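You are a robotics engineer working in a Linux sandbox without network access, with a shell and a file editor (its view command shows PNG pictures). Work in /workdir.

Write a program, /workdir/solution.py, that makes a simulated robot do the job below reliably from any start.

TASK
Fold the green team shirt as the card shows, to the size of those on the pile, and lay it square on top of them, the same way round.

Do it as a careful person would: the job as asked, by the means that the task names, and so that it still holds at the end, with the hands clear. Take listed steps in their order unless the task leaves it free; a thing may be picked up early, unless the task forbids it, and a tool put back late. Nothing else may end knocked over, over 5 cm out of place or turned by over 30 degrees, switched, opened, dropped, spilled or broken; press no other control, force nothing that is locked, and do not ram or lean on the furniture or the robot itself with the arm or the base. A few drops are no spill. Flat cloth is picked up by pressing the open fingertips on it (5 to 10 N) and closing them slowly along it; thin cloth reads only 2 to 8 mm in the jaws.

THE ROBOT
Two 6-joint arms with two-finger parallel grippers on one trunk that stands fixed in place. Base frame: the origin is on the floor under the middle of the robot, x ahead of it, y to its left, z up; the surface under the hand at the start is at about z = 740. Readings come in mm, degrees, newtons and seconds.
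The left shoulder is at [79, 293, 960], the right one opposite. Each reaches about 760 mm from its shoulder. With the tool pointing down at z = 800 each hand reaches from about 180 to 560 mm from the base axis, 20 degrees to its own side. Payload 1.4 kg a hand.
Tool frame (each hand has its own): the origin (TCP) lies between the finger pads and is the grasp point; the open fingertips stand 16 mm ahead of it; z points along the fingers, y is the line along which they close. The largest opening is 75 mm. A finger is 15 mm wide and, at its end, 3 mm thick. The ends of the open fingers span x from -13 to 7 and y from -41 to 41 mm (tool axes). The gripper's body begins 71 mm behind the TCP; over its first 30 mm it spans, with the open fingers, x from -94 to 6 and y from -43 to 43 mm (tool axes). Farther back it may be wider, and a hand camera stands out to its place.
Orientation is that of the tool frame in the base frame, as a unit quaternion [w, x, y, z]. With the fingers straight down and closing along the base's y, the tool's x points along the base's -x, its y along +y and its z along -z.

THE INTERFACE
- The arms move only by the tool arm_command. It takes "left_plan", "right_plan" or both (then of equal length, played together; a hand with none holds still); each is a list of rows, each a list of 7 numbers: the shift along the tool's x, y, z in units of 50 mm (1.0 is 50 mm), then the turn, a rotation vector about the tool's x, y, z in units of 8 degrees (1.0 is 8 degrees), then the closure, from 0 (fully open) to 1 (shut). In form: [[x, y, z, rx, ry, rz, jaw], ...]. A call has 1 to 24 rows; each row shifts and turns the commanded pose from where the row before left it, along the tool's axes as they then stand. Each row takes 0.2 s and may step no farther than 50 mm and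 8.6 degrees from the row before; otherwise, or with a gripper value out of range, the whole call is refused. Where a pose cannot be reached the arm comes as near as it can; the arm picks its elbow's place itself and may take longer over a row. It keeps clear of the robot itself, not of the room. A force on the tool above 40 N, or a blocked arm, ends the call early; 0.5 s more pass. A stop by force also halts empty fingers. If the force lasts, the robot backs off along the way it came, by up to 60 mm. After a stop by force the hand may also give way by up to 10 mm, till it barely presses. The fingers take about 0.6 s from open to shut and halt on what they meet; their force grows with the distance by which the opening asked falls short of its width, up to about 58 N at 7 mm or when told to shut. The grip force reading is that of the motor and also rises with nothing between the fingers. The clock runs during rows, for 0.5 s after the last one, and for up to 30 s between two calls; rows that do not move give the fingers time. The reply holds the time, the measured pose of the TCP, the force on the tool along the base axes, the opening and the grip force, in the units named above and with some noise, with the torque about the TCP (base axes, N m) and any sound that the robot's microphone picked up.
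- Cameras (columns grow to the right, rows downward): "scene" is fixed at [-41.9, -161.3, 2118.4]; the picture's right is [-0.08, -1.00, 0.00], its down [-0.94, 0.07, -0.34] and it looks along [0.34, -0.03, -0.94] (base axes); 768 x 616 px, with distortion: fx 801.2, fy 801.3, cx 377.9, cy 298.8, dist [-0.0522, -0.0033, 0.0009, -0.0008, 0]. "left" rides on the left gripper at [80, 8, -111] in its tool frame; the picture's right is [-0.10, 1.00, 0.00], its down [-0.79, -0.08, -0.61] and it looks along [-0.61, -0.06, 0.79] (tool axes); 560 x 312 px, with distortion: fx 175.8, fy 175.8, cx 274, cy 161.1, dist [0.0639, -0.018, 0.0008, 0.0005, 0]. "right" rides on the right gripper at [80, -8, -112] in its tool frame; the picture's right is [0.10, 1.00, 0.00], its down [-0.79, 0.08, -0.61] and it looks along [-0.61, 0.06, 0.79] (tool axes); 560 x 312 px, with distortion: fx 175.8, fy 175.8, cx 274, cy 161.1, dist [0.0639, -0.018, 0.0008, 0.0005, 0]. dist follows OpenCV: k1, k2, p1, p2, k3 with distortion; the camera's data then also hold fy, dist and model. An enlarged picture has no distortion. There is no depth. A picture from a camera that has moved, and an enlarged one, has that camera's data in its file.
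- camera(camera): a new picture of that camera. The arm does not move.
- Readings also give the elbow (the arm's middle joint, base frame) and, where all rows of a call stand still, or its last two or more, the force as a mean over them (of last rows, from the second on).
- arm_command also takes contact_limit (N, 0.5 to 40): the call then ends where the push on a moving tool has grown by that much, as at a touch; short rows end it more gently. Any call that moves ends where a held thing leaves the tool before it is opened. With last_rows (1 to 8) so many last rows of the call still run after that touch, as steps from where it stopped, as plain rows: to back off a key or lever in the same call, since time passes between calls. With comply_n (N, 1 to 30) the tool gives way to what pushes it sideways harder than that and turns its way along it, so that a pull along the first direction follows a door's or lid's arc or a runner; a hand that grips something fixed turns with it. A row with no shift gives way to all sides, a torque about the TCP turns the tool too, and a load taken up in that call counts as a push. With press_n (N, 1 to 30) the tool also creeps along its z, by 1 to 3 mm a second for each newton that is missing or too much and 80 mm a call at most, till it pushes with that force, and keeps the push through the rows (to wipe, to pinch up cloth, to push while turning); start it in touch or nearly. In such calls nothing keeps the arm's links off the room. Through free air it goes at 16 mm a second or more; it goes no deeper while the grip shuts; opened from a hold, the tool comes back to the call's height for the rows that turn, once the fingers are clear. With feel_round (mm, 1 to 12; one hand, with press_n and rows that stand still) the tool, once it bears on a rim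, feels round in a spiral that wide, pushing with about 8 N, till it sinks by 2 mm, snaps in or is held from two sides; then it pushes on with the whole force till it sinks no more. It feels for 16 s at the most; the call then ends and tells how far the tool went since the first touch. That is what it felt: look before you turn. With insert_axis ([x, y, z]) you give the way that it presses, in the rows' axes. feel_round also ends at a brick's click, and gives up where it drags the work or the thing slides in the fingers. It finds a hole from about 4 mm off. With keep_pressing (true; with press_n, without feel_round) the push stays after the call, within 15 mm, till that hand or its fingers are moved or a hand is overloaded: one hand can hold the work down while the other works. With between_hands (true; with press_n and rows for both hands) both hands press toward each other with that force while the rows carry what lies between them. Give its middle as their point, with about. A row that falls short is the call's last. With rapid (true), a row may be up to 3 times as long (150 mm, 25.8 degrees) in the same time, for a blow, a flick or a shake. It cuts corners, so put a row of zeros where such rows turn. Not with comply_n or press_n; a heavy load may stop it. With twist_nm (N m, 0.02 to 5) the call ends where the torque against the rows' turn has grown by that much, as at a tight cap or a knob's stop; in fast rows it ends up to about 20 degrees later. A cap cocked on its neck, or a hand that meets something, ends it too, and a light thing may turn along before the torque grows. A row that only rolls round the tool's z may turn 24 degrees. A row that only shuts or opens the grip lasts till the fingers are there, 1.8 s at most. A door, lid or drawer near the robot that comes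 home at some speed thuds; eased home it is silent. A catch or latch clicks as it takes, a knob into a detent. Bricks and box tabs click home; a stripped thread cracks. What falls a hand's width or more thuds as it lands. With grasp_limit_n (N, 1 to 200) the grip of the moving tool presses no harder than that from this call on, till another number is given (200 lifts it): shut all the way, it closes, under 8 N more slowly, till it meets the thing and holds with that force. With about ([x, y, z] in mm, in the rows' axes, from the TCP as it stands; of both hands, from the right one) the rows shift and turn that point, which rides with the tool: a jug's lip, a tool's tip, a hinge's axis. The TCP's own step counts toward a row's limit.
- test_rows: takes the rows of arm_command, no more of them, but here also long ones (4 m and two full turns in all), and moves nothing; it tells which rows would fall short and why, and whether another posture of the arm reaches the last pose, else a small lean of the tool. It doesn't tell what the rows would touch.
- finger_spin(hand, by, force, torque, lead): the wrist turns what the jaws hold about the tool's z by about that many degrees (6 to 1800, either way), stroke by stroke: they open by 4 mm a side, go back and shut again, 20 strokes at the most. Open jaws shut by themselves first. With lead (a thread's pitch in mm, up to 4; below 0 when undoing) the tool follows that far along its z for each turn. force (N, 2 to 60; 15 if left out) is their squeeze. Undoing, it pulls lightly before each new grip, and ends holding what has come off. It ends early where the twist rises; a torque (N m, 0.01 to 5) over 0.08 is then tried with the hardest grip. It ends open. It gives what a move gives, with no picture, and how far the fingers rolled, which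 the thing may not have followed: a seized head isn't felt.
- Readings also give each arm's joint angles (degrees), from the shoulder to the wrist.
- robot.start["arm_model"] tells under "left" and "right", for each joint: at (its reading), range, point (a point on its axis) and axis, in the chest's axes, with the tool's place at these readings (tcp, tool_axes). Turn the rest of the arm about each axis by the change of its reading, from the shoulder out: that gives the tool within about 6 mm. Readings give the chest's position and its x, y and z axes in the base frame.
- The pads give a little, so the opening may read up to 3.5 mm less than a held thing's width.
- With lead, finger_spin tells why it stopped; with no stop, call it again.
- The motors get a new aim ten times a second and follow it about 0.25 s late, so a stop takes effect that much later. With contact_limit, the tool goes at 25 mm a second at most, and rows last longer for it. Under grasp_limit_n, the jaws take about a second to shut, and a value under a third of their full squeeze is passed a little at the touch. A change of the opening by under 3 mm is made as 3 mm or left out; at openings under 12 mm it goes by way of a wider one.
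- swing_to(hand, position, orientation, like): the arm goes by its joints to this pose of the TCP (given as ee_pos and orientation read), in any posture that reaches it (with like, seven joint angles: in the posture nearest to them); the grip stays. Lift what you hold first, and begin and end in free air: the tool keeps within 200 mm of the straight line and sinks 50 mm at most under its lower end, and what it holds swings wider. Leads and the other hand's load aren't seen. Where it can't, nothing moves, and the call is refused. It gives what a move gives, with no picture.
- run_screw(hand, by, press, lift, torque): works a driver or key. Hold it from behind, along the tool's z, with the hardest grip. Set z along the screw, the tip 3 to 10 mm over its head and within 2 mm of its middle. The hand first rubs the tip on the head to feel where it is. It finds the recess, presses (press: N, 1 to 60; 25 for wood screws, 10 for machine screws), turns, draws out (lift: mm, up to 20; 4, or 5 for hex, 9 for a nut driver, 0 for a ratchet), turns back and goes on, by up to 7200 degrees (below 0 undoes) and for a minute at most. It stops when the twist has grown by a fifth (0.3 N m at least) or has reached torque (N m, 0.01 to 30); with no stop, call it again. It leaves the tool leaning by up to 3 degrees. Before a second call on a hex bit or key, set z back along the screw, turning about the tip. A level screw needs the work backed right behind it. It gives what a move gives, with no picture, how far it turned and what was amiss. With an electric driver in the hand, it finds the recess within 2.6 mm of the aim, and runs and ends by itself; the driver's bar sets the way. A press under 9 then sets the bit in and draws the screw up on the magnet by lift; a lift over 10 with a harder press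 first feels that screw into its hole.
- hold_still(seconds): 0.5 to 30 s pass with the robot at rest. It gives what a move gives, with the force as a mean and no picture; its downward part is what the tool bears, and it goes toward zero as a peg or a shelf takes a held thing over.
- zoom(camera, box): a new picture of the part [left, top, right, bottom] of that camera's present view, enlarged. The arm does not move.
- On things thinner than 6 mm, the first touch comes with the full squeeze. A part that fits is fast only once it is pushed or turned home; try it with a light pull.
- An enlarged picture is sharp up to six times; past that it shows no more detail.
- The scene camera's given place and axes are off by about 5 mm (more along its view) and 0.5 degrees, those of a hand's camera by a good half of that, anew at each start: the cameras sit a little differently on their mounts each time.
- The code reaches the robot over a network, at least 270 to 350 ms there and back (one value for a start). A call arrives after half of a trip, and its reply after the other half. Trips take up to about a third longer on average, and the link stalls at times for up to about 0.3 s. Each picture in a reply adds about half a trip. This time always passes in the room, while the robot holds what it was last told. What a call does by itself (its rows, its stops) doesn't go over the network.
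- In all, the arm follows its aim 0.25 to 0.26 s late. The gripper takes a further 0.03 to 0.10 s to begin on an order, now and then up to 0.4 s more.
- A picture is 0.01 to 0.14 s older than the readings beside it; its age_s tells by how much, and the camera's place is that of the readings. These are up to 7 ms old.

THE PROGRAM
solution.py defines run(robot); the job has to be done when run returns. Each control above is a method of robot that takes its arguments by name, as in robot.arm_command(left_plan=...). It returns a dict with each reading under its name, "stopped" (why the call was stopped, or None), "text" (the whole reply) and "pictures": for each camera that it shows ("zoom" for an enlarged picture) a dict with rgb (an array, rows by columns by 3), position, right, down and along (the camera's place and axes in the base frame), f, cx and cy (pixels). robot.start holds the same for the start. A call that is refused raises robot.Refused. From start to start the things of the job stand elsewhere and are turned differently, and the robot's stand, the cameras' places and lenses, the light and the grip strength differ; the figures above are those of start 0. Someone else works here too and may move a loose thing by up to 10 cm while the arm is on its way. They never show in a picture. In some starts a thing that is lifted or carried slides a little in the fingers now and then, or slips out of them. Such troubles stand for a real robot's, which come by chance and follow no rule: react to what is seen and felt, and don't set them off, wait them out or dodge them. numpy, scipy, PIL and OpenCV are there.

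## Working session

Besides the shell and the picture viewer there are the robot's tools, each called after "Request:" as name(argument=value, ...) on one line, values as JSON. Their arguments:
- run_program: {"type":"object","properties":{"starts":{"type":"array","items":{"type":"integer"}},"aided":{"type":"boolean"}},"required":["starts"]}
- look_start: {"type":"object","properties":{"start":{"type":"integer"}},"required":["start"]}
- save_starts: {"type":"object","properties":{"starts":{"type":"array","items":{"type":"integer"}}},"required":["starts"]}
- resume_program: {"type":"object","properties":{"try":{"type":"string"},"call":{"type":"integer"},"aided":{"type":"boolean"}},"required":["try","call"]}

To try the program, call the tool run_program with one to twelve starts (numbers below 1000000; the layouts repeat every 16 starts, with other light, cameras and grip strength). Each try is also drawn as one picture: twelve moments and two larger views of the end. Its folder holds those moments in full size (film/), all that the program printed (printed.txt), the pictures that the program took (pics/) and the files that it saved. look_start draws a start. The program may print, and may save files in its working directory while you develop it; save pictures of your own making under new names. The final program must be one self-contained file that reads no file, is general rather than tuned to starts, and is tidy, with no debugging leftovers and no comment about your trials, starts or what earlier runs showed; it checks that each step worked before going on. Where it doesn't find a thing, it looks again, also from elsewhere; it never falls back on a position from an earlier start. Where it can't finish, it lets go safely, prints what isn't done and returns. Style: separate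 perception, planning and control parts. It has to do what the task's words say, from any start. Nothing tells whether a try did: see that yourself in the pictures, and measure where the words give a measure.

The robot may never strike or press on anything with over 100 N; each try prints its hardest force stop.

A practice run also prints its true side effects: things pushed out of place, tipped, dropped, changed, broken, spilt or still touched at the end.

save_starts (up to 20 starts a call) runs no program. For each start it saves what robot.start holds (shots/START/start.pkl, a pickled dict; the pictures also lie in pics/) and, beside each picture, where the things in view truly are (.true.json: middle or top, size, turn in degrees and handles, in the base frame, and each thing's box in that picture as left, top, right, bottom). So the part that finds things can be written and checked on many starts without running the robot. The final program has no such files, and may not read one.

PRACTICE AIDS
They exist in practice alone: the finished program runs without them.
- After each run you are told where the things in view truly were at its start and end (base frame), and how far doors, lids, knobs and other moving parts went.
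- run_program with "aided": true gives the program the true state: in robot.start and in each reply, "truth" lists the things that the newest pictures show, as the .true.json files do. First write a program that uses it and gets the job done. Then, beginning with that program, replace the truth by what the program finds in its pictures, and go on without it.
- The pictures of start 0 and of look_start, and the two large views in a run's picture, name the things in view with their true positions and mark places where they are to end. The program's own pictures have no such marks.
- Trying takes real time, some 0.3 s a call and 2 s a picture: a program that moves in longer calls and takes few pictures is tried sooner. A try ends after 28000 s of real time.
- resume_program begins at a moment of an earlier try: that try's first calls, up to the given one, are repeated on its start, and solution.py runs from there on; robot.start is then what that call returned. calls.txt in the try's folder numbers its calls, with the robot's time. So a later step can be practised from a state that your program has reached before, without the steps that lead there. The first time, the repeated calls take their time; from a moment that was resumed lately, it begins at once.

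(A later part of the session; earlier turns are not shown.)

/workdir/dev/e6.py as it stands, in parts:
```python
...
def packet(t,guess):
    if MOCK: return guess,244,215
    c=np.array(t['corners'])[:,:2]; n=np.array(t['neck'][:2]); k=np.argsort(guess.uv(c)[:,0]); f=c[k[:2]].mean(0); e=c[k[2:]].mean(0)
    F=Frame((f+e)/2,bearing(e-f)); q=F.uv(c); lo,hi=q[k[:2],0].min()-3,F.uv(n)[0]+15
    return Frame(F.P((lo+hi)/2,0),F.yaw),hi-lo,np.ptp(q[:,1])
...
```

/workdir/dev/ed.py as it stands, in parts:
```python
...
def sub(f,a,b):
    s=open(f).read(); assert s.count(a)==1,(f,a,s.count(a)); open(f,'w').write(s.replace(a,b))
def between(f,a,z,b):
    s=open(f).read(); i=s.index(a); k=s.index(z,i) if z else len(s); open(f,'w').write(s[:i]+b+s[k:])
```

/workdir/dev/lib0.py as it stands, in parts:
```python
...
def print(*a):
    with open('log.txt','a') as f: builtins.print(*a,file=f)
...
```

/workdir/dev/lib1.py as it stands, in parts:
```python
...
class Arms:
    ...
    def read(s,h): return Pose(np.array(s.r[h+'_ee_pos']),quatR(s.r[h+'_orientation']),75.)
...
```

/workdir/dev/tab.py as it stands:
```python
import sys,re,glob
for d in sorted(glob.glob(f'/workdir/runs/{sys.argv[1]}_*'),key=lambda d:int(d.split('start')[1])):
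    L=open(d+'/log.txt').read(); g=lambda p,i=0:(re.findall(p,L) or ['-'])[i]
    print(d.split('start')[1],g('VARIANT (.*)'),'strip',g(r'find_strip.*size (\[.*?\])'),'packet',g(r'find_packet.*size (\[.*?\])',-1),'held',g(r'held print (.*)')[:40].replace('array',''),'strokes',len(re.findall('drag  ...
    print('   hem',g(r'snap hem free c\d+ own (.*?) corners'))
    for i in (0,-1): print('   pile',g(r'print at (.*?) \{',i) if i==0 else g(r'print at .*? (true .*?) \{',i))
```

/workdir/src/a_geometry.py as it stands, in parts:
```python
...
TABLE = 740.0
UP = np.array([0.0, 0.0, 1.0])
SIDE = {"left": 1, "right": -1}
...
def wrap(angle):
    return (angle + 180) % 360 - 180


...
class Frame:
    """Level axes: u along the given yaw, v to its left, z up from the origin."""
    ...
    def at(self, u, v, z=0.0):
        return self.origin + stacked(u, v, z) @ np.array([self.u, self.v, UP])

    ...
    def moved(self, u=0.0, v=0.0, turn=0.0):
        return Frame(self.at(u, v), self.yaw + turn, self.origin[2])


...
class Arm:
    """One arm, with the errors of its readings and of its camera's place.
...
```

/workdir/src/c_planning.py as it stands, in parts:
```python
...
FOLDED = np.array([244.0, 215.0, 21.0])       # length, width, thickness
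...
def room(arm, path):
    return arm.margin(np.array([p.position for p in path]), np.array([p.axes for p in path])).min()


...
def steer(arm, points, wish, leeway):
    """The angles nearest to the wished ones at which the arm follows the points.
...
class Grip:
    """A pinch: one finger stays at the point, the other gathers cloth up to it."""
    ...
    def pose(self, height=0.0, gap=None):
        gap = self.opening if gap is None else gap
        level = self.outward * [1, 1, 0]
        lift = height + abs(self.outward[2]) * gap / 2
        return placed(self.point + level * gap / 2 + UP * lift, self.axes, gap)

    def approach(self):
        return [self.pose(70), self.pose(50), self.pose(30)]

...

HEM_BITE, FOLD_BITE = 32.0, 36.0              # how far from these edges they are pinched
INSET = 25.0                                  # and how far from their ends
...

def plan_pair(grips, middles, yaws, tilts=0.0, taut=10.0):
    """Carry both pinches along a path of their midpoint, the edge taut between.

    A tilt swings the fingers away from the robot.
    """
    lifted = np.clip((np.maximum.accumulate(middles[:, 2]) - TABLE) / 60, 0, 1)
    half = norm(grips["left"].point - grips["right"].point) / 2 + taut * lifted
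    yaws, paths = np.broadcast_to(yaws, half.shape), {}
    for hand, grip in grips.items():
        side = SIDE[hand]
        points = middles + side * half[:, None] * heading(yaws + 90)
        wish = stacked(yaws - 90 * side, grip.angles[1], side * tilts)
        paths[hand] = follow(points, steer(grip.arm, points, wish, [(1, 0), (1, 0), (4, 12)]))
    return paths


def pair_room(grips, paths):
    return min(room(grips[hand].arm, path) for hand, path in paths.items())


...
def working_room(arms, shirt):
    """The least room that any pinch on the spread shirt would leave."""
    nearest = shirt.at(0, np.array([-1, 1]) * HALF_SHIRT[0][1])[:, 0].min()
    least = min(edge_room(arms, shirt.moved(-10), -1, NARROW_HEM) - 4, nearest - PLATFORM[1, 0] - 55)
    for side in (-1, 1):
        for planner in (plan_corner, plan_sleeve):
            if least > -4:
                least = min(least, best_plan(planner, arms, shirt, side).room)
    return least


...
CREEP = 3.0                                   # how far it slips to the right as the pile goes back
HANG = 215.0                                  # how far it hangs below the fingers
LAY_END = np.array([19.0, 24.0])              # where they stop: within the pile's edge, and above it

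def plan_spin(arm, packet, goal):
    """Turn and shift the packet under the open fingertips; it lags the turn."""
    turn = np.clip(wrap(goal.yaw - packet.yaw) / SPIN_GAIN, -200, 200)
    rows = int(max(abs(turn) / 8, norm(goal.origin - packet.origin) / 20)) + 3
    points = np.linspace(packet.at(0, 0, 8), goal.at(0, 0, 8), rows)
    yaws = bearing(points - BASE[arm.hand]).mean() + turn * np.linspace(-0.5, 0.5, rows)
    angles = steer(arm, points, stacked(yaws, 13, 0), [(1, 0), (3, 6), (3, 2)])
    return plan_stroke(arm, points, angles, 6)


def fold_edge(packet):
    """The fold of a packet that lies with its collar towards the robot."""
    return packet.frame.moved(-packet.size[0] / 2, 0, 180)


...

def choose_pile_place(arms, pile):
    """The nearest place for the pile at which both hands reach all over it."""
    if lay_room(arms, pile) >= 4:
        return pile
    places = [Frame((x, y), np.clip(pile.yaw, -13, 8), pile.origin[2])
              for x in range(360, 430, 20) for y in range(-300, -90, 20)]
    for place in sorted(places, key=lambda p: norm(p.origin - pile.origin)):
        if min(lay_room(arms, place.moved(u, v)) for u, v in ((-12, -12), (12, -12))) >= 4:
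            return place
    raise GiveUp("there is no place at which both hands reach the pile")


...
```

```bash
cd /workdir; cat src/a_geometry.py; cat dev/sim.py | head -60; cat dev/build.sh; cat dev/ed.py
```

```text
"""Fold the green team shirt as the card shows and lay it on the pile.

The hands first look at the spread shirt from several sides; its outline tells
where it lies and how far each arm's readings are off. Then the sides and the
sleeves go in, and the hem goes up to the collar. The packet is turned round on
the table, taken by its fold and laid face up on the pile. A pile that both
hands cannot reach is slid nearer for that, and slid back afterwards.

Units are mm, degrees and newtons. A garment's own axes are u (towards the
collar) and v (to the left of that).
"""
import re
from collections import namedtuple
from contextlib import contextmanager, suppress
from itertools import product

import cv2
import numpy as np
from scipy.spatial.transform import Rotation

# ---------------------------------------------------------------- geometry

TABLE = 740.0
UP = np.array([0.0, 0.0, 1.0])
SIDE = {"left": 1, "right": -1}
OTHER = {"left": "right", "right": "left"}


class GiveUp(Exception):
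    """The job cannot go on; the message says why."""


def dot(a, b):
    return (a * b).sum(-1)


def norm(a):
    return np.linalg.norm(a, axis=-1)


def wrap(angle):
    return (angle + 180) % 360 - 180


def heading(yaw):
    a = np.radians(yaw)
    return np.stack([np.cos(a), np.sin(a), 0 * a], -1)


def bearing(vector):
    return np.degrees(np.arctan2(vector[..., 1], vector[..., 0]))


def stacked(*columns):
    return np.stack(np.broadcast_arrays(*columns), -1).astype(float)


def turned(degrees):
    return Rotation.from_rotvec(np.radians(degrees)).as_matrix()


def turn_between(a, b):
    return np.degrees(Rotation.from_matrix(a.T @ b).as_rotvec())


class Frame:
    """Level axes: u along the given yaw, v to its left, z up from the origin."""

    def __init__(self, origin, yaw, height=TABLE):
        self.origin = np.array([origin[0], origin[1], height], float)
        self.yaw = float(wrap(yaw))
        self.u, self.v = heading(self.yaw), heading(self.yaw + 90)

    def at(self, u, v, z=0.0):
        return self.origin + stacked(u, v, z) @ np.array([self.u, self.v, UP])

    def uv(self, points):
        offset = np.asarray(points, float)[..., :2] - self.origin[:2]
        return offset @ np.array([self.u[:2], self.v[:2]]).T

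    def moved(self, u=0.0, v=0.0, turn=0.0):
        return Frame(self.at(u, v), self.yaw + turn, self.origin[2])


# -------------------------------------------------------------- kinematics

BASE = {hand: np.array([60.0, 300.0 * s, 960.0]) for hand, s in SIDE.items()}
SHOULDER, UPPER_ARM, FOREARM, WRIST = 20.0, 264.0, 252.2, 74.0
ELBOW_BEND = 0.2402
TOOL = np.array([44.0, 0.0, 166.6])       # the TCP from the wrist, tool axes
STIFFNESS = np.array([80.0, 80.0, 80.0, 10.0, 10.0, 10.0]) * 1000   # N mm/rad
PLATFORM = np.array([[-300.0, -470.0, 788.0], [167.0, 470.0, 862.0]])
HULL = np.array([                         # spheres round the hand: x, y, z, r
    [82, 0, -113, 34], [-85, 35, -85, 17], [-85, -35, -85, 17],
    [0, 35, -80, 17], [0, -35, -80, 17], [-44, 35, -85, 17],
    [-44, -35, -85, 17], [0, 25, 5, 8], [0, -25, 5, 8], [-44, 0, -160, 42],
], float)


def orient(angles):
    """Tool axes for (yaw, lean, roll); at zero the fingers point down.

    The fingers close across the yaw. Lean swings them forward along it, and
    roll swings them to its left.
    """
    angles = np.asarray(angles, float)
    euler = (angles[..., [0, 2, 1]] * [1, 1, -1]).reshape(-1, 3)
    axes = Rotation.from_euler("ZXY", euler, degrees=True).as_matrix()
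    return (axes * [-1, 1, -1]).reshape(angles.shape[:-1] + (3, 3))


def inverse(hand, position, axes):
    """Joint angles for a tool pose, and the room left before full stretch."""
    x, z = axes[..., 0], axes[..., 2]
    wrist = position - axes @ TOOL - BASE[hand]
    swing = bearing(wrist)
    out, across = heading(swing), heading(swing + 90)
    pitch = np.arctan2(dot(z, out), z[..., 2]) % (2 * np.pi)
    link = np.sin(pitch)[..., None] * out + np.cos(pitch)[..., None] * UP
    reach = wrist - WRIST * link - SHOULDER * out
    a, b = UPPER_ARM, FOREARM
    d = np.clip(norm(reach), 30, a + b - 0.1)
    shoulder = (np.arctan2(dot(reach, out), reach[..., 2])
                - np.arccos((a * a + d * d - b * b) / (2 * a * d)))
    elbow = np.pi + ELBOW_BEND - np.arccos((a * a + b * b - d * d) / (2 * a * b))
    unrolled = np.cross(across, link)
    sway = np.arcsin(np.clip(dot(z, across), -1, 1))
    spin = np.arctan2(dot(x, np.cross(z, unrolled)), dot(x, unrolled))
    rest = np.degrees([shoulder, elbow, pitch - shoulder - elbow, sway, spin])
    return np.stack([swing, *rest], -1), a + b - norm(reach)


def forward(hand, joints):
    """The tool's position and axes at these joint angles."""
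    out, across = heading(joints[..., 0]), heading(joints[..., 0] + 90)
    q = np.moveaxis(np.radians(joints), -1, 0)[..., None]

    def along(pitch):
        return np.sin(pitch) * out + np.cos(pitch) * UP

    link = along(q[1] + q[2] + q[3])
    wrist = (BASE[hand] + SHOULDER * out + UPPER_ARM * along(q[1])
             + FOREARM * along(q[1] + q[2] - ELBOW_BEND) + WRIST * link)
    z = np.cos(q[4]) * link + np.sin(q[4]) * across
    unrolled = along(q[1] + q[2] + q[3] + np.pi / 2)
    x = np.cos(q[5]) * unrolled + np.sin(q[5]) * np.cross(z, unrolled)
    axes = np.stack([x, np.cross(z, x), z], -1)
    return wrist + axes @ TOOL, axes


def box_distance(points, box):
    d = np.maximum(box[0] - points, points - box[1])
    return norm(np.maximum(d, 0)) + np.minimum(d.max(-1), 0)


class Arm:
    """One arm, with the errors of its readings and of its camera's place.

    error holds six joint offsets, a shift of the base and one of the camera.
    """

    spread = np.array([1, 1.5, 1.5, 3, 3, 3, 8, 8, 6, 2.5, 2.5, 2.5], float)

    def __init__(self, hand):
        self.hand = hand
        self.error = np.zeros(12)

    def pose(self, joints, error=None):
        """Where the tool truly is when the motors read these angles."""
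        error = self.error if error is None else error
        position, axes = forward(self.hand, joints + error[:6])
        return position + error[6:9], axes

    def joints(self, position, axes):
        """The motor angles that truly bring the tool to this pose."""
        joints, _ = inverse(self.hand, position - self.error[6:9], axes)
        return joints - self.error[:6]

    def margin(self, position, axes):
        """How far a pose keeps from the joints' ends and the robot's body."""
        q, slack = inverse(self.hand, position - self.error[6:9], axes)
        q = q - self.error[:6]
        position, axes = forward(self.hand, q)
        spheres = position[..., None, :] + np.swapaxes(axes @ HULL[:, :3].T, -1, -2)
        radius = HULL[:, 3]
        out, pitch = heading(q[..., 0]), np.radians(q[..., 1:2])
        upper = (np.sin(pitch) * out + np.cos(pitch) * UP)[..., None, :]
        offset = spheres - (BASE[self.hand] + SHOULDER * out)[..., None, :]
        offset -= np.clip(dot(offset, upper), 0, UPPER_ARM)[..., None] * upper
        foot = spheres - BASE[self.hand]
        foot[..., 2] = np.maximum(foot[..., 2], 0)
        return np.min([
            slack / 1.5, (q[..., 2] - 14) / 2, 175 - q[..., 2], 88 - abs(q[..., 3]),
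            88 - abs(q[..., 4]), 118 - abs(q[..., 5]),
            (box_distance(spheres, PLATFORM) - radius).min(-1),
            (norm(offset) - 48 - radius).min(-1),
            (norm(foot) - 50 - radius).min(-1)], 0)

    def pressing(self, joints, point, force):
        """The aim at which the soft joints press a tool point down that hard."""
        position, axes = forward(self.hand, joints + np.eye(7, 6) * 0.1)
        height = (position + axes @ point)[:, 2]
        lever = (height[:6] - height[6]) / np.radians(0.1)
        return joints - np.degrees(force * lever / STIFFNESS)
"""Kinematic dry run: renders flat outlines for the cameras, checks rows."""
import sys,os,pickle,json,numpy as np,cv2
sys.path.insert(0,'/workdir/dev')
from scipy.spatial.transform import Rotation
from util import truth
os.makedirs('/tmp/dry',exist_ok=True); os.chdir('/tmp/dry')
def dry(k):
    os.environ['START']=str(k); G={}; exec(open('/workdir/solution.py').read(),G); Frame=G['Frame']; T=truth(k%16)
    S=pickle.load(open(f'/workdir/shots/{k%16}/start.pkl','rb')); t=max(T[1:],key=lambda x:x['centre'][2]); pile=Frame(t['centre'],t['yaw']+90,802); shirt=G['true_frame'](T[0])
    class R:
        class Refused(Exception): pass
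        start=S; st=dict(S,stopped=None,text='')
        def arm_command(s,**k):
            for h in ('left','right'):
                if h+'_plan' not in k: continue
                rows=k[h+'_plan']; assert 1<=len(rows)<=24; q=s.st[h+'_orientation']; A=Rotation.from_quat([*q[1:],q[0]]); p=np.array(s.st[h+'_ee_pos'])
                for r in rows:
                    assert np.linalg.norm(r[:3])<=1 and np.linalg.norm(r[3:6])<=1.07 and 0<=r[6]<=1
                    p=p+A.apply(np.array(r[:3])*50); A=A*Rotation.from_rotvec(np.radians(r[3:6])*8)
                    m=G['Arm'](h).margin(p,A.as_matrix())
                    if m<0: G['log']('   !!margin',h,p.round(),round(m))
                q=A.as_quat(); s.st=dict(s.st); s.st[h+'_ee_pos']=p; s.st[h+'_orientation']=[q[3],*q[:3]]; s.st[h+'_opening']=max(3,75*(1-r[6]))
            return s.st
        def test_rows(s,**k): return {'text':'every row is in reach'}
        def camera(s,camera): return S
        def zoom(s,**k): return S
    Job=G['Job']; Fit=G['Fit']
    def find_pile(s,v): s.pile=s.pile or pile; return True
    Job.find_pile=find_pile
    G['search']=lambda seen,o,yaws,near,radius:((shirt if radius>400 else Frame(near,np.mean(yaws))),1.)
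    G['fit_outline']=lambda v,f,shape,size=(),*a,**k:Fit(f,np.array(size,float),1.)
    cnt=[0]
    def cov(v,f,c,s):
        cnt[0]+=1; return [1,1,0,1,0,0][(cnt[0]-1)%6]
    G['covered']=cov; G['bare_area']=lambda *a,**k:0; G['locate_print']=lambda v,h,near,*a,**k:Frame(Frame(near,G['D'].yaw).at(-17,1),G['D'].yaw,830)
    lp=Job.look_at_print
    def look_at_print(s,p,h): G['D'].yaw=p.yaw; return lp(s,p,h)
    Job.look_at_print=look_at_print
    G['log']('==== start',k); G['run'](R())
if os.path.exists('log.txt'): os.remove('log.txt')
for k in sys.argv[1:]: dry(int(k))
#!/bin/bash
cd /workdir; cat src/[a-e]_*.py dev/tune.py dev/hooks.py "$@" > solution.py; python -c "import ast;ast.parse(open('solution.py').read())"
A,B,P,C,J=['/workdir/src/'+n for n in ('a_geometry.py','b_perception.py','c_planning.py','d_control.py','e_job.py')]; T='/workdir/dev/tune.py'
def sub(f,a,b):
    s=open(f).read(); assert s.count(a)==1,(f,a,s.count(a)); open(f,'w').write(s.replace(a,b))
def between(f,a,z,b):
    s=open(f).read(); i=s.index(a); k=s.index(z,i) if z else len(s); open(f,'w').write(s[:i]+b+s[k:])
```

```bash
cd /workdir; cp -r src old/src021; cat > /tmp/e.py <<'E'
exec(open('/workdir/dev/ed.py').read())
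between(P,'HEM_BITE, FOLD_BITE','def plan_pair','''HEM_BITE, COLLAR_BITE = 32.0, 44.0            # how far from these edges they are pinched
INSET = 25.0                                  # and how far from their ends
NARROW_HEM = 170.0
LEAST_SPAN = 150.0                            # between two pinches at the collar


def plan_edge_grips(arms, edge, bite, width, lean):
    """Pinches near both ends of an edge that faces the robot, the hands leaning apart."""
    grips = {}
    for hand, side in SIDE.items():
        point = edge.at(bite, side * (width / 2 - INSET))
        angles, = steer(arms[hand], point - 24 * edge.u, (edge.yaw - 90 * side, lean, 0), [(1, 0), (1, 0), (3, 8)])
        grips[hand] = Grip(arms[hand], point, -edge.u, angles, bite + 16)
    return grips


def edge_room(arms, edge, bite, width=FOLDED[1]):
    """The room for those pinches, less for hands that have to roll."""
    grips = plan_edge_grips(arms, edge, bite, width, 26).values()
    return min(room(g.arm, g.approach()[1:] + [g.pose()]) - abs(g.angles[2]) / 2 for g in grips)


''')
sub(P,'edge_room(arms, shirt.moved(-10), -1, NARROW_HEM)','edge_room(arms, shirt.moved(-10), HEM_BITE, NARROW_HEM)')
between(P,'HANG = 215.0','def plan_spin','''HANG = 200.0                                  # how far it hangs below the fingers
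LAY_END = np.array([68.0, 24.0])              # where they stop: beyond the pile's middle, and above it


''')
between(P,'def fold_edge','def choose_pile_place','''def collar_edge(packet):
    """The collar end of a packet that lies with that end towards the robot."""
    return packet.frame.moved(packet.size[0] / 2, 0, 180)


def lay_points(pile):
    """Down in front of the pile, then away over it so that the fold trails."""
    share = np.linspace(0, 1, 15)
    near = -FOLDED[0] / 2 - 15
    low = LAY_END[1] + (HANG - 25 - LAY_END[1]) * (1 - np.minimum(share / 0.95, 1) ** 2)
    return pile.at(np.r_[near + 30, near, near, near + (LAY_END[0] - near) * share], CREEP,
                   np.r_[HANG + 25, HANG + 20, HANG - 5, low])


def plan_lay(grips, edge, pile):
    """Peel the packet off the table, carry it over and lay it on the pile."""
    lay = lay_points(pile)
    start = (grips["left"].point + grips["right"].point) / 2 + 8 * UP
    top = edge.at(110, 0, lay[0, 2] - TABLE)
    angle = np.linspace(0, np.pi / 2, 12)[:, None]
    lift = start + (top - start) * ([1, 1, 0] * (1 - np.cos(angle)) + UP * np.sin(angle))
    share = (1 - np.cos(np.linspace(0, np.pi, 14)[1:-1])) / 2
    carry = top + share[:, None] * (lay[0] - top)
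    yaws = edge.yaw + wrap(pile.yaw - edge.yaw) * np.r_[np.zeros(len(lift)), share, np.ones(len(lay))]
    return plan_pair(grips, np.r_[lift, carry, lay], yaws, taut=6)


def lay_room(arms, pile):
    """The least room that the two hands have while they lay the packet on this pile."""
    grips = plan_edge_grips(arms, Frame((300, 0), 0), COLLAR_BITE, FOLDED[1], 22)
    points = np.r_[lay_points(pile)[[1, 3, 10, -1]], pile.at(LAY_END[0] + [45, 25], 0, [25, 75])]
    return pair_room(grips, plan_pair(grips, points, pile.yaw))


''')
E
python /tmp/e.py; cat src/[a-e]_*.py > /tmp/s.py; python - <<'E'
exec(open('/tmp/s.py').read())
np.set_printoptions(linewidth=200,precision=0,suppress=True)
arms={h:Arm(h) for h in SIDE}
for yaw in (-13,0,8):
    print('yaw',yaw,list(range(-300,-60,30)))
    for x in range(340,480,20):
        print(x,np.array([lay_room(arms,Frame((x,y),yaw,802)) for y in range(-300,-60,30)]))
g=plan_edge_grips(arms, Frame((300, 0), 0), COLLAR_BITE, 205, 22)
def ang(R):
    e=Rotation.from_matrix(R*[-1,1,-1]).as_euler('ZXY',degrees=True); return np.round([e[0],-e[2],e[1]])
for pl in ((400,-200),(400,-140),(420,-140)):
  pp=plan_pair(g,lay_points(Frame(pl,0,802)),0)
  for h in SIDE: print(pl,h,np.array([ang(p.axes)[2] for p in pp[h]]),np.array([room(arms[h],[p]) for p in pp[h]]))
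print('edge')
for yaw in (-30,-15,0,15):
  for x in (378,395,410,425): print(yaw,x,np.array([edge_room(arms,Frame((x,y),yaw).moved(-117),COLLAR_BITE,205) for y in range(60,220,30)]))
E
```

```text
yaw -13 [-300, -270, -240, -210, -180, -150, -120, -90]
340 [-10.  -4.   7.   8.   8.   8.  10.  10.]
360 [-3.  4.  8.  8.  7.  9. 10. 11.]
380 [ 3.  7.  9.  8.  8. 10. 11. 11.]
400 [ 1.  8.  9.  8.  8.  8. 11. 12.]
420 [-7.  9.  8.  9.  9.  9. 12. 12.]
440 [-15.   1.   8.  10.  10.   9.  12.  11.]
460 [-23.  -8.   7.   8.   9.   8.  12.  12.]
yaw 0 [-300, -270, -240, -210, -180, -150, -120, -90]
340 [-16. -14.  -9.  -0.   7.   8.   8.   9.]
360 [-14.  -9.  -3.   7.   8.   7.   9.  10.]
380 [-10.  -6.   1.   8.   8.   9.  10.  10.]
400 [-8. -2.  4.  9.  8. 11. 11. 11.]
420 [-6.  1.  7.  8.  8.  8.  8. 11.]
440 [-7.  3.  9. 10.  7.  9.  8. 11.]
460 [-15.   1.   8.   8.   8.   9.   8.  10.]
yaw 8 [-300, -270, -240, -210, -180, -150, -120, -90]
340 [-20. -18. -13.  -8.   1.   8.   9.   8.]
360 [-18. -14. -11.  -5.   6.   8.  10.   8.]
380 [-16. -13.  -8.  -1.   8.   7.   9.   9.]
400 [-15. -11.  -5.   1.   8.   9.   9.  10.]
420 [-13.  -8.  -3.   3.   9.  11.  11.   8.]
440 [-12.  -7.  -1.   5.   8.   8.  11.  10.]
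460 [-13.  -6.  -0.   6.  10.   9.  12.  10.]
(400, -200) left [12.  8.  4.  4.  4.  4.  4.  4.  4.  4.  4.  4.  4.  8.  8.  8.  8. 12.] [12. 13. 17. 22. 21. 20. 19. 18. 15. 14. 12. 10.  9. 15. 13. 11.  8. 11.]
(400, -200) right [-16. -16. -12.  -8.  -4.  -4.   0.   0.   0.   0.   0.   0.   0.   0.   0.   0.   0.   0.] [10.  8. 10. 11. 10. 11.  9. 11. 13. 15. 17. 19. 22. 24. 27. 27. 27. 27.]
(400, -140) left [0. 0. 0. 0. 0. 0. 0. 0. 0. 0. 0. 0. 0. 0. 0. 0. 0. 0.] [ 8. 13. 20. 24. 23. 23. 22. 22. 22. 23. 23. 23. 23. 22. 20. 19. 16. 10.]
(400, -140) right [-8. -8. -4.  0.  0.  0.  0.  0.  0.  0.  0.  0.  0.  0.  0.  0.  0.  0.] [ 9.  9. 11. 12. 13. 14. 15. 16. 18. 19. 21. 24. 26. 28. 31. 33. 36. 35.]
(420, -140) left [4. 0. 0. 0. 0. 0. 0. 0. 0. 0. 0. 0. 0. 0. 0. 0. 4. 4.] [10. 11. 18. 23. 22. 21. 20. 20. 20. 20. 20. 19. 17. 15. 12.  9. 15.  9.]
(420, -140) right [-8. -8. -4.  0.  0.  0.  0.  0.  0.  0.  0.  0.  0.  0.  0.  0.  0.  0.] [10. 10. 12. 13. 13. 14. 15. 16. 17. 19. 20. 22. 24. 26. 29. 31. 33. 32.]
edge
-30 378 [ -1.  -1.  -1.  -6. -10. -14.]
-30 395 [  4.   4.  -1.  -6. -10. -14.]
-30 410 [ 13.   6.  -2.  -7. -10. -14.]
-30 425 [ 12.   5.  -2.  -7. -10. -14.]
-15 378 [25. 25. 23. 15.  8. -2.]
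-15 395 [35. 29. 22. 15.  8. -1.]
-15 410 [34. 28. 22. 15.  8. -1.]
-15 425 [33. 27. 21. 15.  8. -1.]
0 378 [31. 28. 26. 26. 26. 22.]
0 395 [34. 32. 31. 30. 30. 22.]
0 410 [38. 36. 34. 34. 30. 22.]
0 425 [41. 39. 38. 37. 30. 23.]
15 378 [25. 24. 21. 19. 18. 18.]
15 395 [31. 27. 24. 23. 22. 22.]
15 410 [34. 30. 28. 26. 25. 26.]
15 425 [37. 34. 31. 30. 29. 29.]
```

```bash
cd /workdir; for d in runs/021_*; do echo $d $(grep '^find_packet' $d/log.txt | sed 's/.*-> x/x/; s/ doubt.*//' | tr '\n' '|') $(grep 'drag x' $d/log.txt | head -1| sed 's/.*-> //; s/room.*//'); done
```

```text
runs/021_start263 x 404, y 199, turned -11.2 size [227.8 192.7]|x 385, y 119, turned 165.3 size [229.6 188.5]|x 386, y 119, turned 165.2 size [229.1 188.4]| x 380, y -180, turned -10.7
runs/021_start272 x 413, y 60, turned 3.0 size [227.1 208.3]|x 382, y 143, turned 168.2 size [232.1 208.9]|x 382, y 145, turned 167.8 size [232.6 207.3]| x 380, y -160, turned -12.9
runs/021_start274 x 408, y -60, turned -8.5 size [230.2 189.2]|x 412, y 108, turned 133.8 size [234.1 183.5]|x 387, y 101, turned 171.8 size [236.2 190.1]|x 388, y 101, turned 171.8 size [236.3 190.2]| x 360, y -220, turned 8.0
runs/021_start275 x 416, y 54, turned 4.3 size [229.6 197.6]|x 386, y 137, turned 172.3 size [234.9 194.6]|x 387, y 139, turned 172.9 size [234.9 193.9]| x 380, y -160, turned -13.0
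runs/021_start276 x 405, y 57, turned 12.7 size [232.6 189.9]|x 381, y 106, turned -166.0 size [240.4 187.7]|x 380, y 112, turned 159.3 size [237.5 186.2]|x 380, y 113, turned 159.2 size [237.6 185.6]| x 380, y -180, turned -13.0
runs/021_start277 x 407, y 147, turned 0.9 size [229.9 179.8]|x 385, y 137, turned 163.1 size [237.4 179.5]|x 385, y 137, turned 163.1 size [237.2 180.1]| x 380, y -180, turned -9.1
runs/021_start278 x 416, y 34, turned -6.5 size [230.7 191.7]|x 393, y 117, turned 159.8 size [236. 195.3]|x 394, y 117, turned 160.0 size [235.9 195.9]| x 380, y -200, turned -1.3
runs/021_start280 x 414, y 61, turned 3.5 size [229. 206.5]|x 383, y 111, turned -174.8 size [237.3 204.7]|x 382, y 111, turned -174.2 size [238.2 204.2]| x 380, y -180, turned -13.0
runs/021_start282 x 417, y 37, turned 17.7 size [238. 198.3]|x 382, y 91, turned -167.4 size [245.1 193.5]|x 381, y 92, turned 156.0 size [239.6 193.1]|x 382, y 92, turned 157.2 size [240.4 192.1]| x 360, y -220, turned 1.8
runs/021_start283 x 407, y -65, turned 0.2 size [231.2 203.3]|x 393, y 124, turned 160.1 size [233.8 196. ]|x 393, y 125, turned 161.3 size [233.5 195.9]| x 380, y -200, turned 8.0
runs/021_start284 x 412, y -6, turned 2.6 size [232.2 211.7]|x 404, y 110, turned 152.3 size [232. 211.1]|x 406, y 110, turned 153.0 size [230.6 212.8]| x 360, y -200, turned -2.4
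runs/021_start287 x 406, y 23, turned 1.3 size [225. 202.7]|x 383, y 105, turned 165.6 size [227.1 199.3]|x 384, y 105, turned 166.6 size [226. 198.7]| x 360, y -220, turned 8.0
```

```bash
cd /workdir; python dev/tab.py 020 | grep -v pile | cut -c1-150; grep -h -A3 '^PLAN' runs/020_start*/solution.py | head -5 | cut -c1-330; grep -h '^CUFF_IN\|^CORNER' $(ls -d runs/020_start*|head -1)/solution.py
```

```text
257 (28, 12, -8) strip [171.4 194.9 187.6] packet [243.6 199.4] held - strokes 2
   hem [[102,0,4],[86,53,8],[28,-21,14],[16,65,17],[121,1,2]] top 44
258 (28, 28, -8) strip [165.1 190.8 211.3] packet [235.7 205.2] held - strokes 2
   hem [[119,4,4],[125,23,4],[33,-26,13],[32,57,10],[131,5,2]] top 37
259 (40, 20, -8) strip [175.4 188.5 194.3] packet [226.6 198.1] held - strokes 2
   hem [[107,-4,5],[105,22,4],[-10,-9,17],[20,51,10],[109,-12,2]] top 45
260 (28, 20, -8) strip [172.  205.9 208.9] packet [233.3 215.7] held - strokes 2
   hem [[105,-3,3],[120,22,4],[32,-22,7],[17,21,25],[126,-1,2]] top 43
261 (28, 12, -14) strip [156.7 179.2 189. ] packet [238.5 187.6] held - strokes 2
   hem [[92,17,17],[107,42,6],[7,-12,12],[31,57,11],[119,-2,2]] top 42
263 (20, 20, -8) strip - packet - held - strokes 0
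   hem -
264 (40, 12, -8) strip [173.7 182.8 206.3] packet [236.7 210. ] held - strokes 2
   hem [[106,3,4],[113,26,4],[18,-10,11],[17,22,17],[123,8,2]] top 43
265 (28, 20, -8) strip [159.1 202.9 198.7] packet [232.3 205.4] held - strokes 2
   hem [[94,11,3],[118,33,5],[18,-47,6],[29,17,9],[118,8,2]] top 48
266 (28, 28, -14) strip [186.9 207.4 211.6] packet [234.3 214.6] held - strokes 2
   hem [[126,-24,4],[124,18,4],[36,-8,21],[37,35,14],[130,-7,2]] top 46
268 (28, 20, -2) strip [174.9 179.9 120.4] packet [233.7 220.3] held - strokes 2
   hem [[107,-38,5],[95,-7,4],[-1,16,15],[4,60,12],[112,-15,2]] top 48
269 (28, 20, -8) strip [170.7 197.2 221.7] packet [233.1 221.9] held - strokes 2
   hem [[110,-11,6],[101,20,5],[17,-21,12],[26,33,15],[118,-10,2]] top 41
270 (20, 12, -8) strip [167.4 198.6 210.8] packet [238.4 207.3] held - strokes 2
   hem [[111,4,4],[106,11,12],[40,-44,10],[33,13,21],[132,-11,2]] top 43
PLAN={0:(28,20,-8),1:(28,12,-8),2:(28,28,-8),3:(40,20,-8),4:(28,20,-8),5:(28,12,-14),6:(28,20,-14),7:(20,20,-8),
8:(40,12,-8),9:(28,20,-8),10:(28,28,-14),11:(20,28,-8),12:(28,20,-2),13:(28,20,-8),14:(20,12,-8),15:(28,20,-8)}
_v=PLAN[START%16]; CORNER=(_v[0],158.); CORNER_IN=(_v[0],_v[1],14.); CUFF_IN=(363.,_v[2],18.); log('VARIANT',_v)
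--
PLAN={0:(28,20,-8),1:(28,12,-8),2:(28,28,-8),3:(40,20,-8),4:(28,20,-8),5:(28,12,-14),6:(28,20,-14),7:(20,20,-8),
CORNERS = np.array([[1, 1], [1, -1], [-1, -1], [-1, 1]])
CORNER = (28.0, 158.0)                        # where a side is pinched (u, v)
CORNER_IN = (28.0, 20.0, 14.0)                # and where that pinch is let go (u, v, z)
CUFF_IN = (363.0, -8.0, 18.0)
```

```bash
cd /workdir; SC=1.5 RES=1.6 python dev/steps.py 021 5 6
```

```text
(no output)
```

View /tmp/a.png

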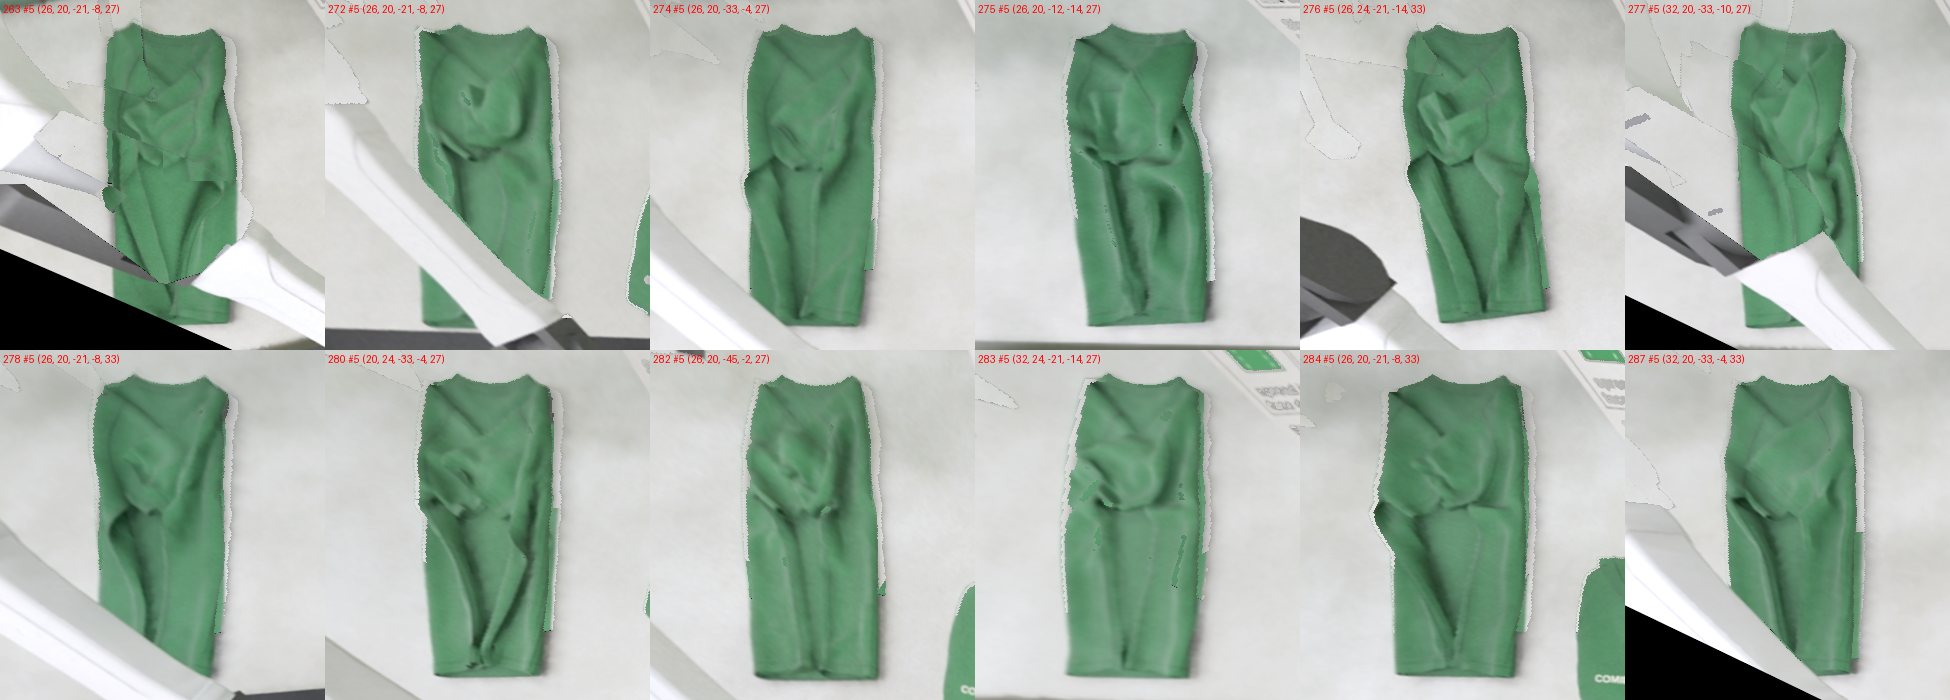

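```bash
cd /workdir; SC=1.5 RES=1.7 python dev/steps.py 021 3,4,5 6 278 280 284 287 276 283
```

```text
(no output)
```

View /tmp/a.png

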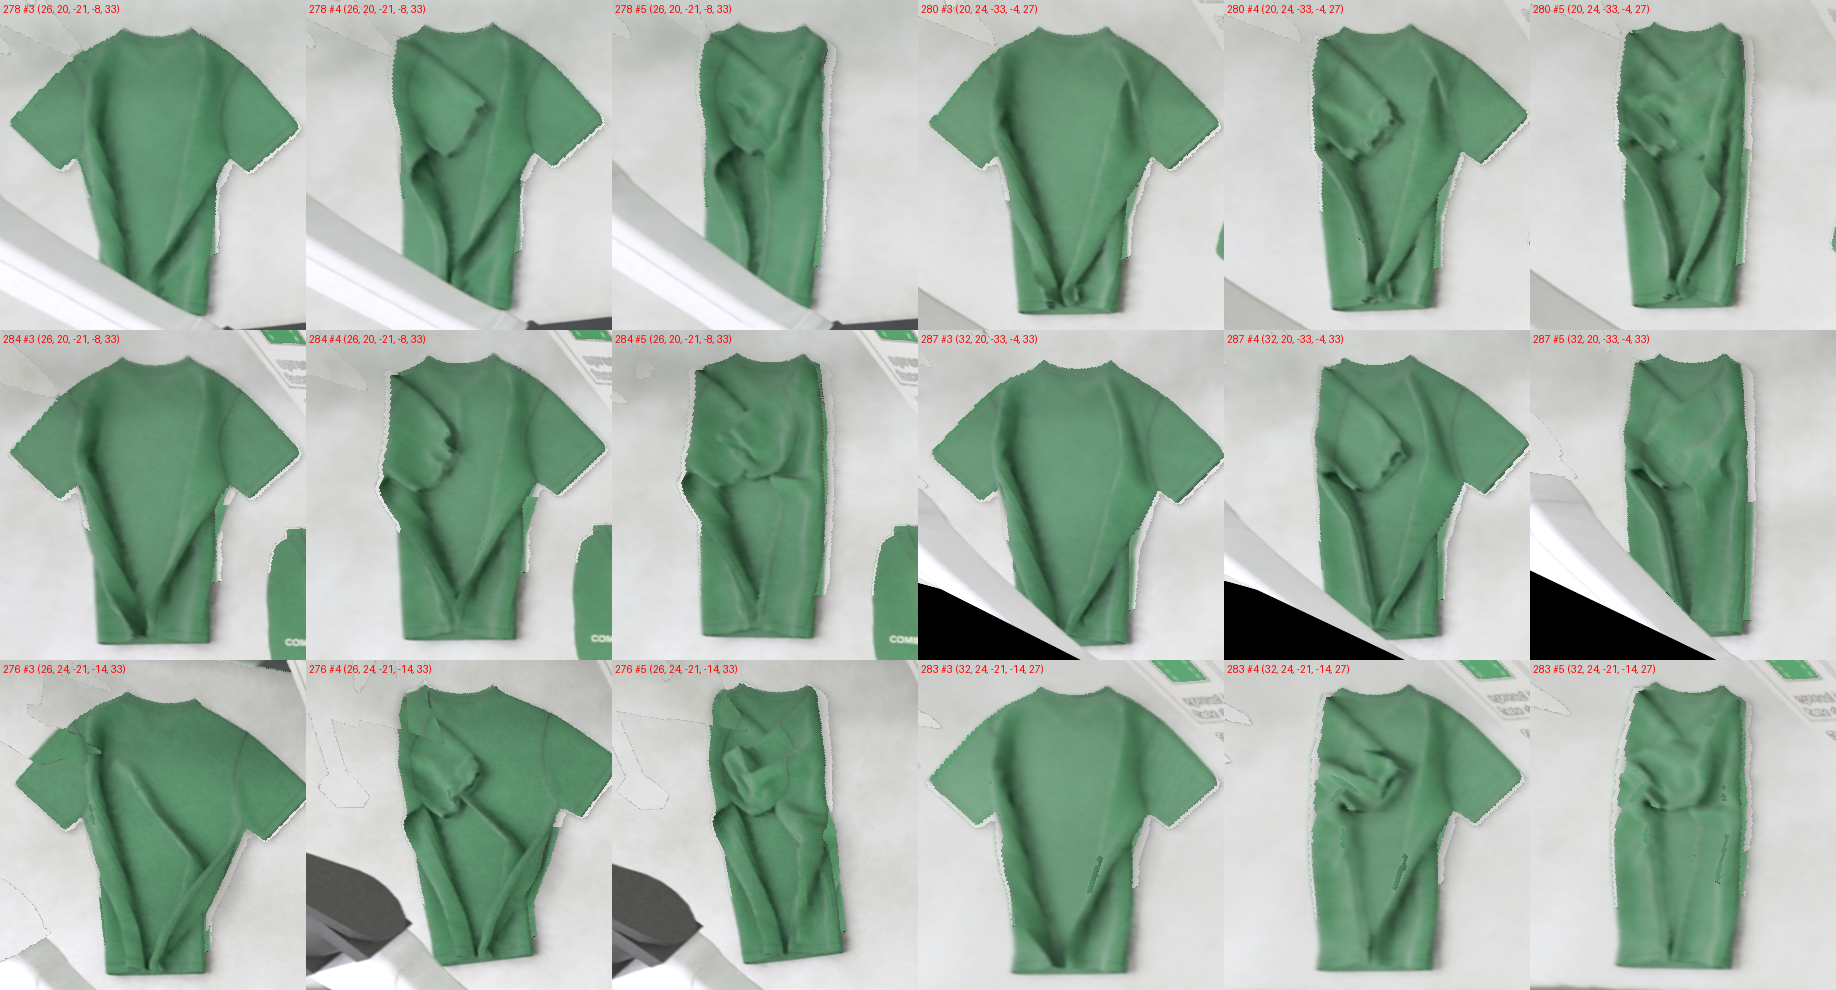

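```bash
cd /workdir; SC=1.5 RES=1.9 python dev/steps.py 020 4,5 8 257 258 259 260 261 264 265 266 268 269 270
```

```text
(no output)
```

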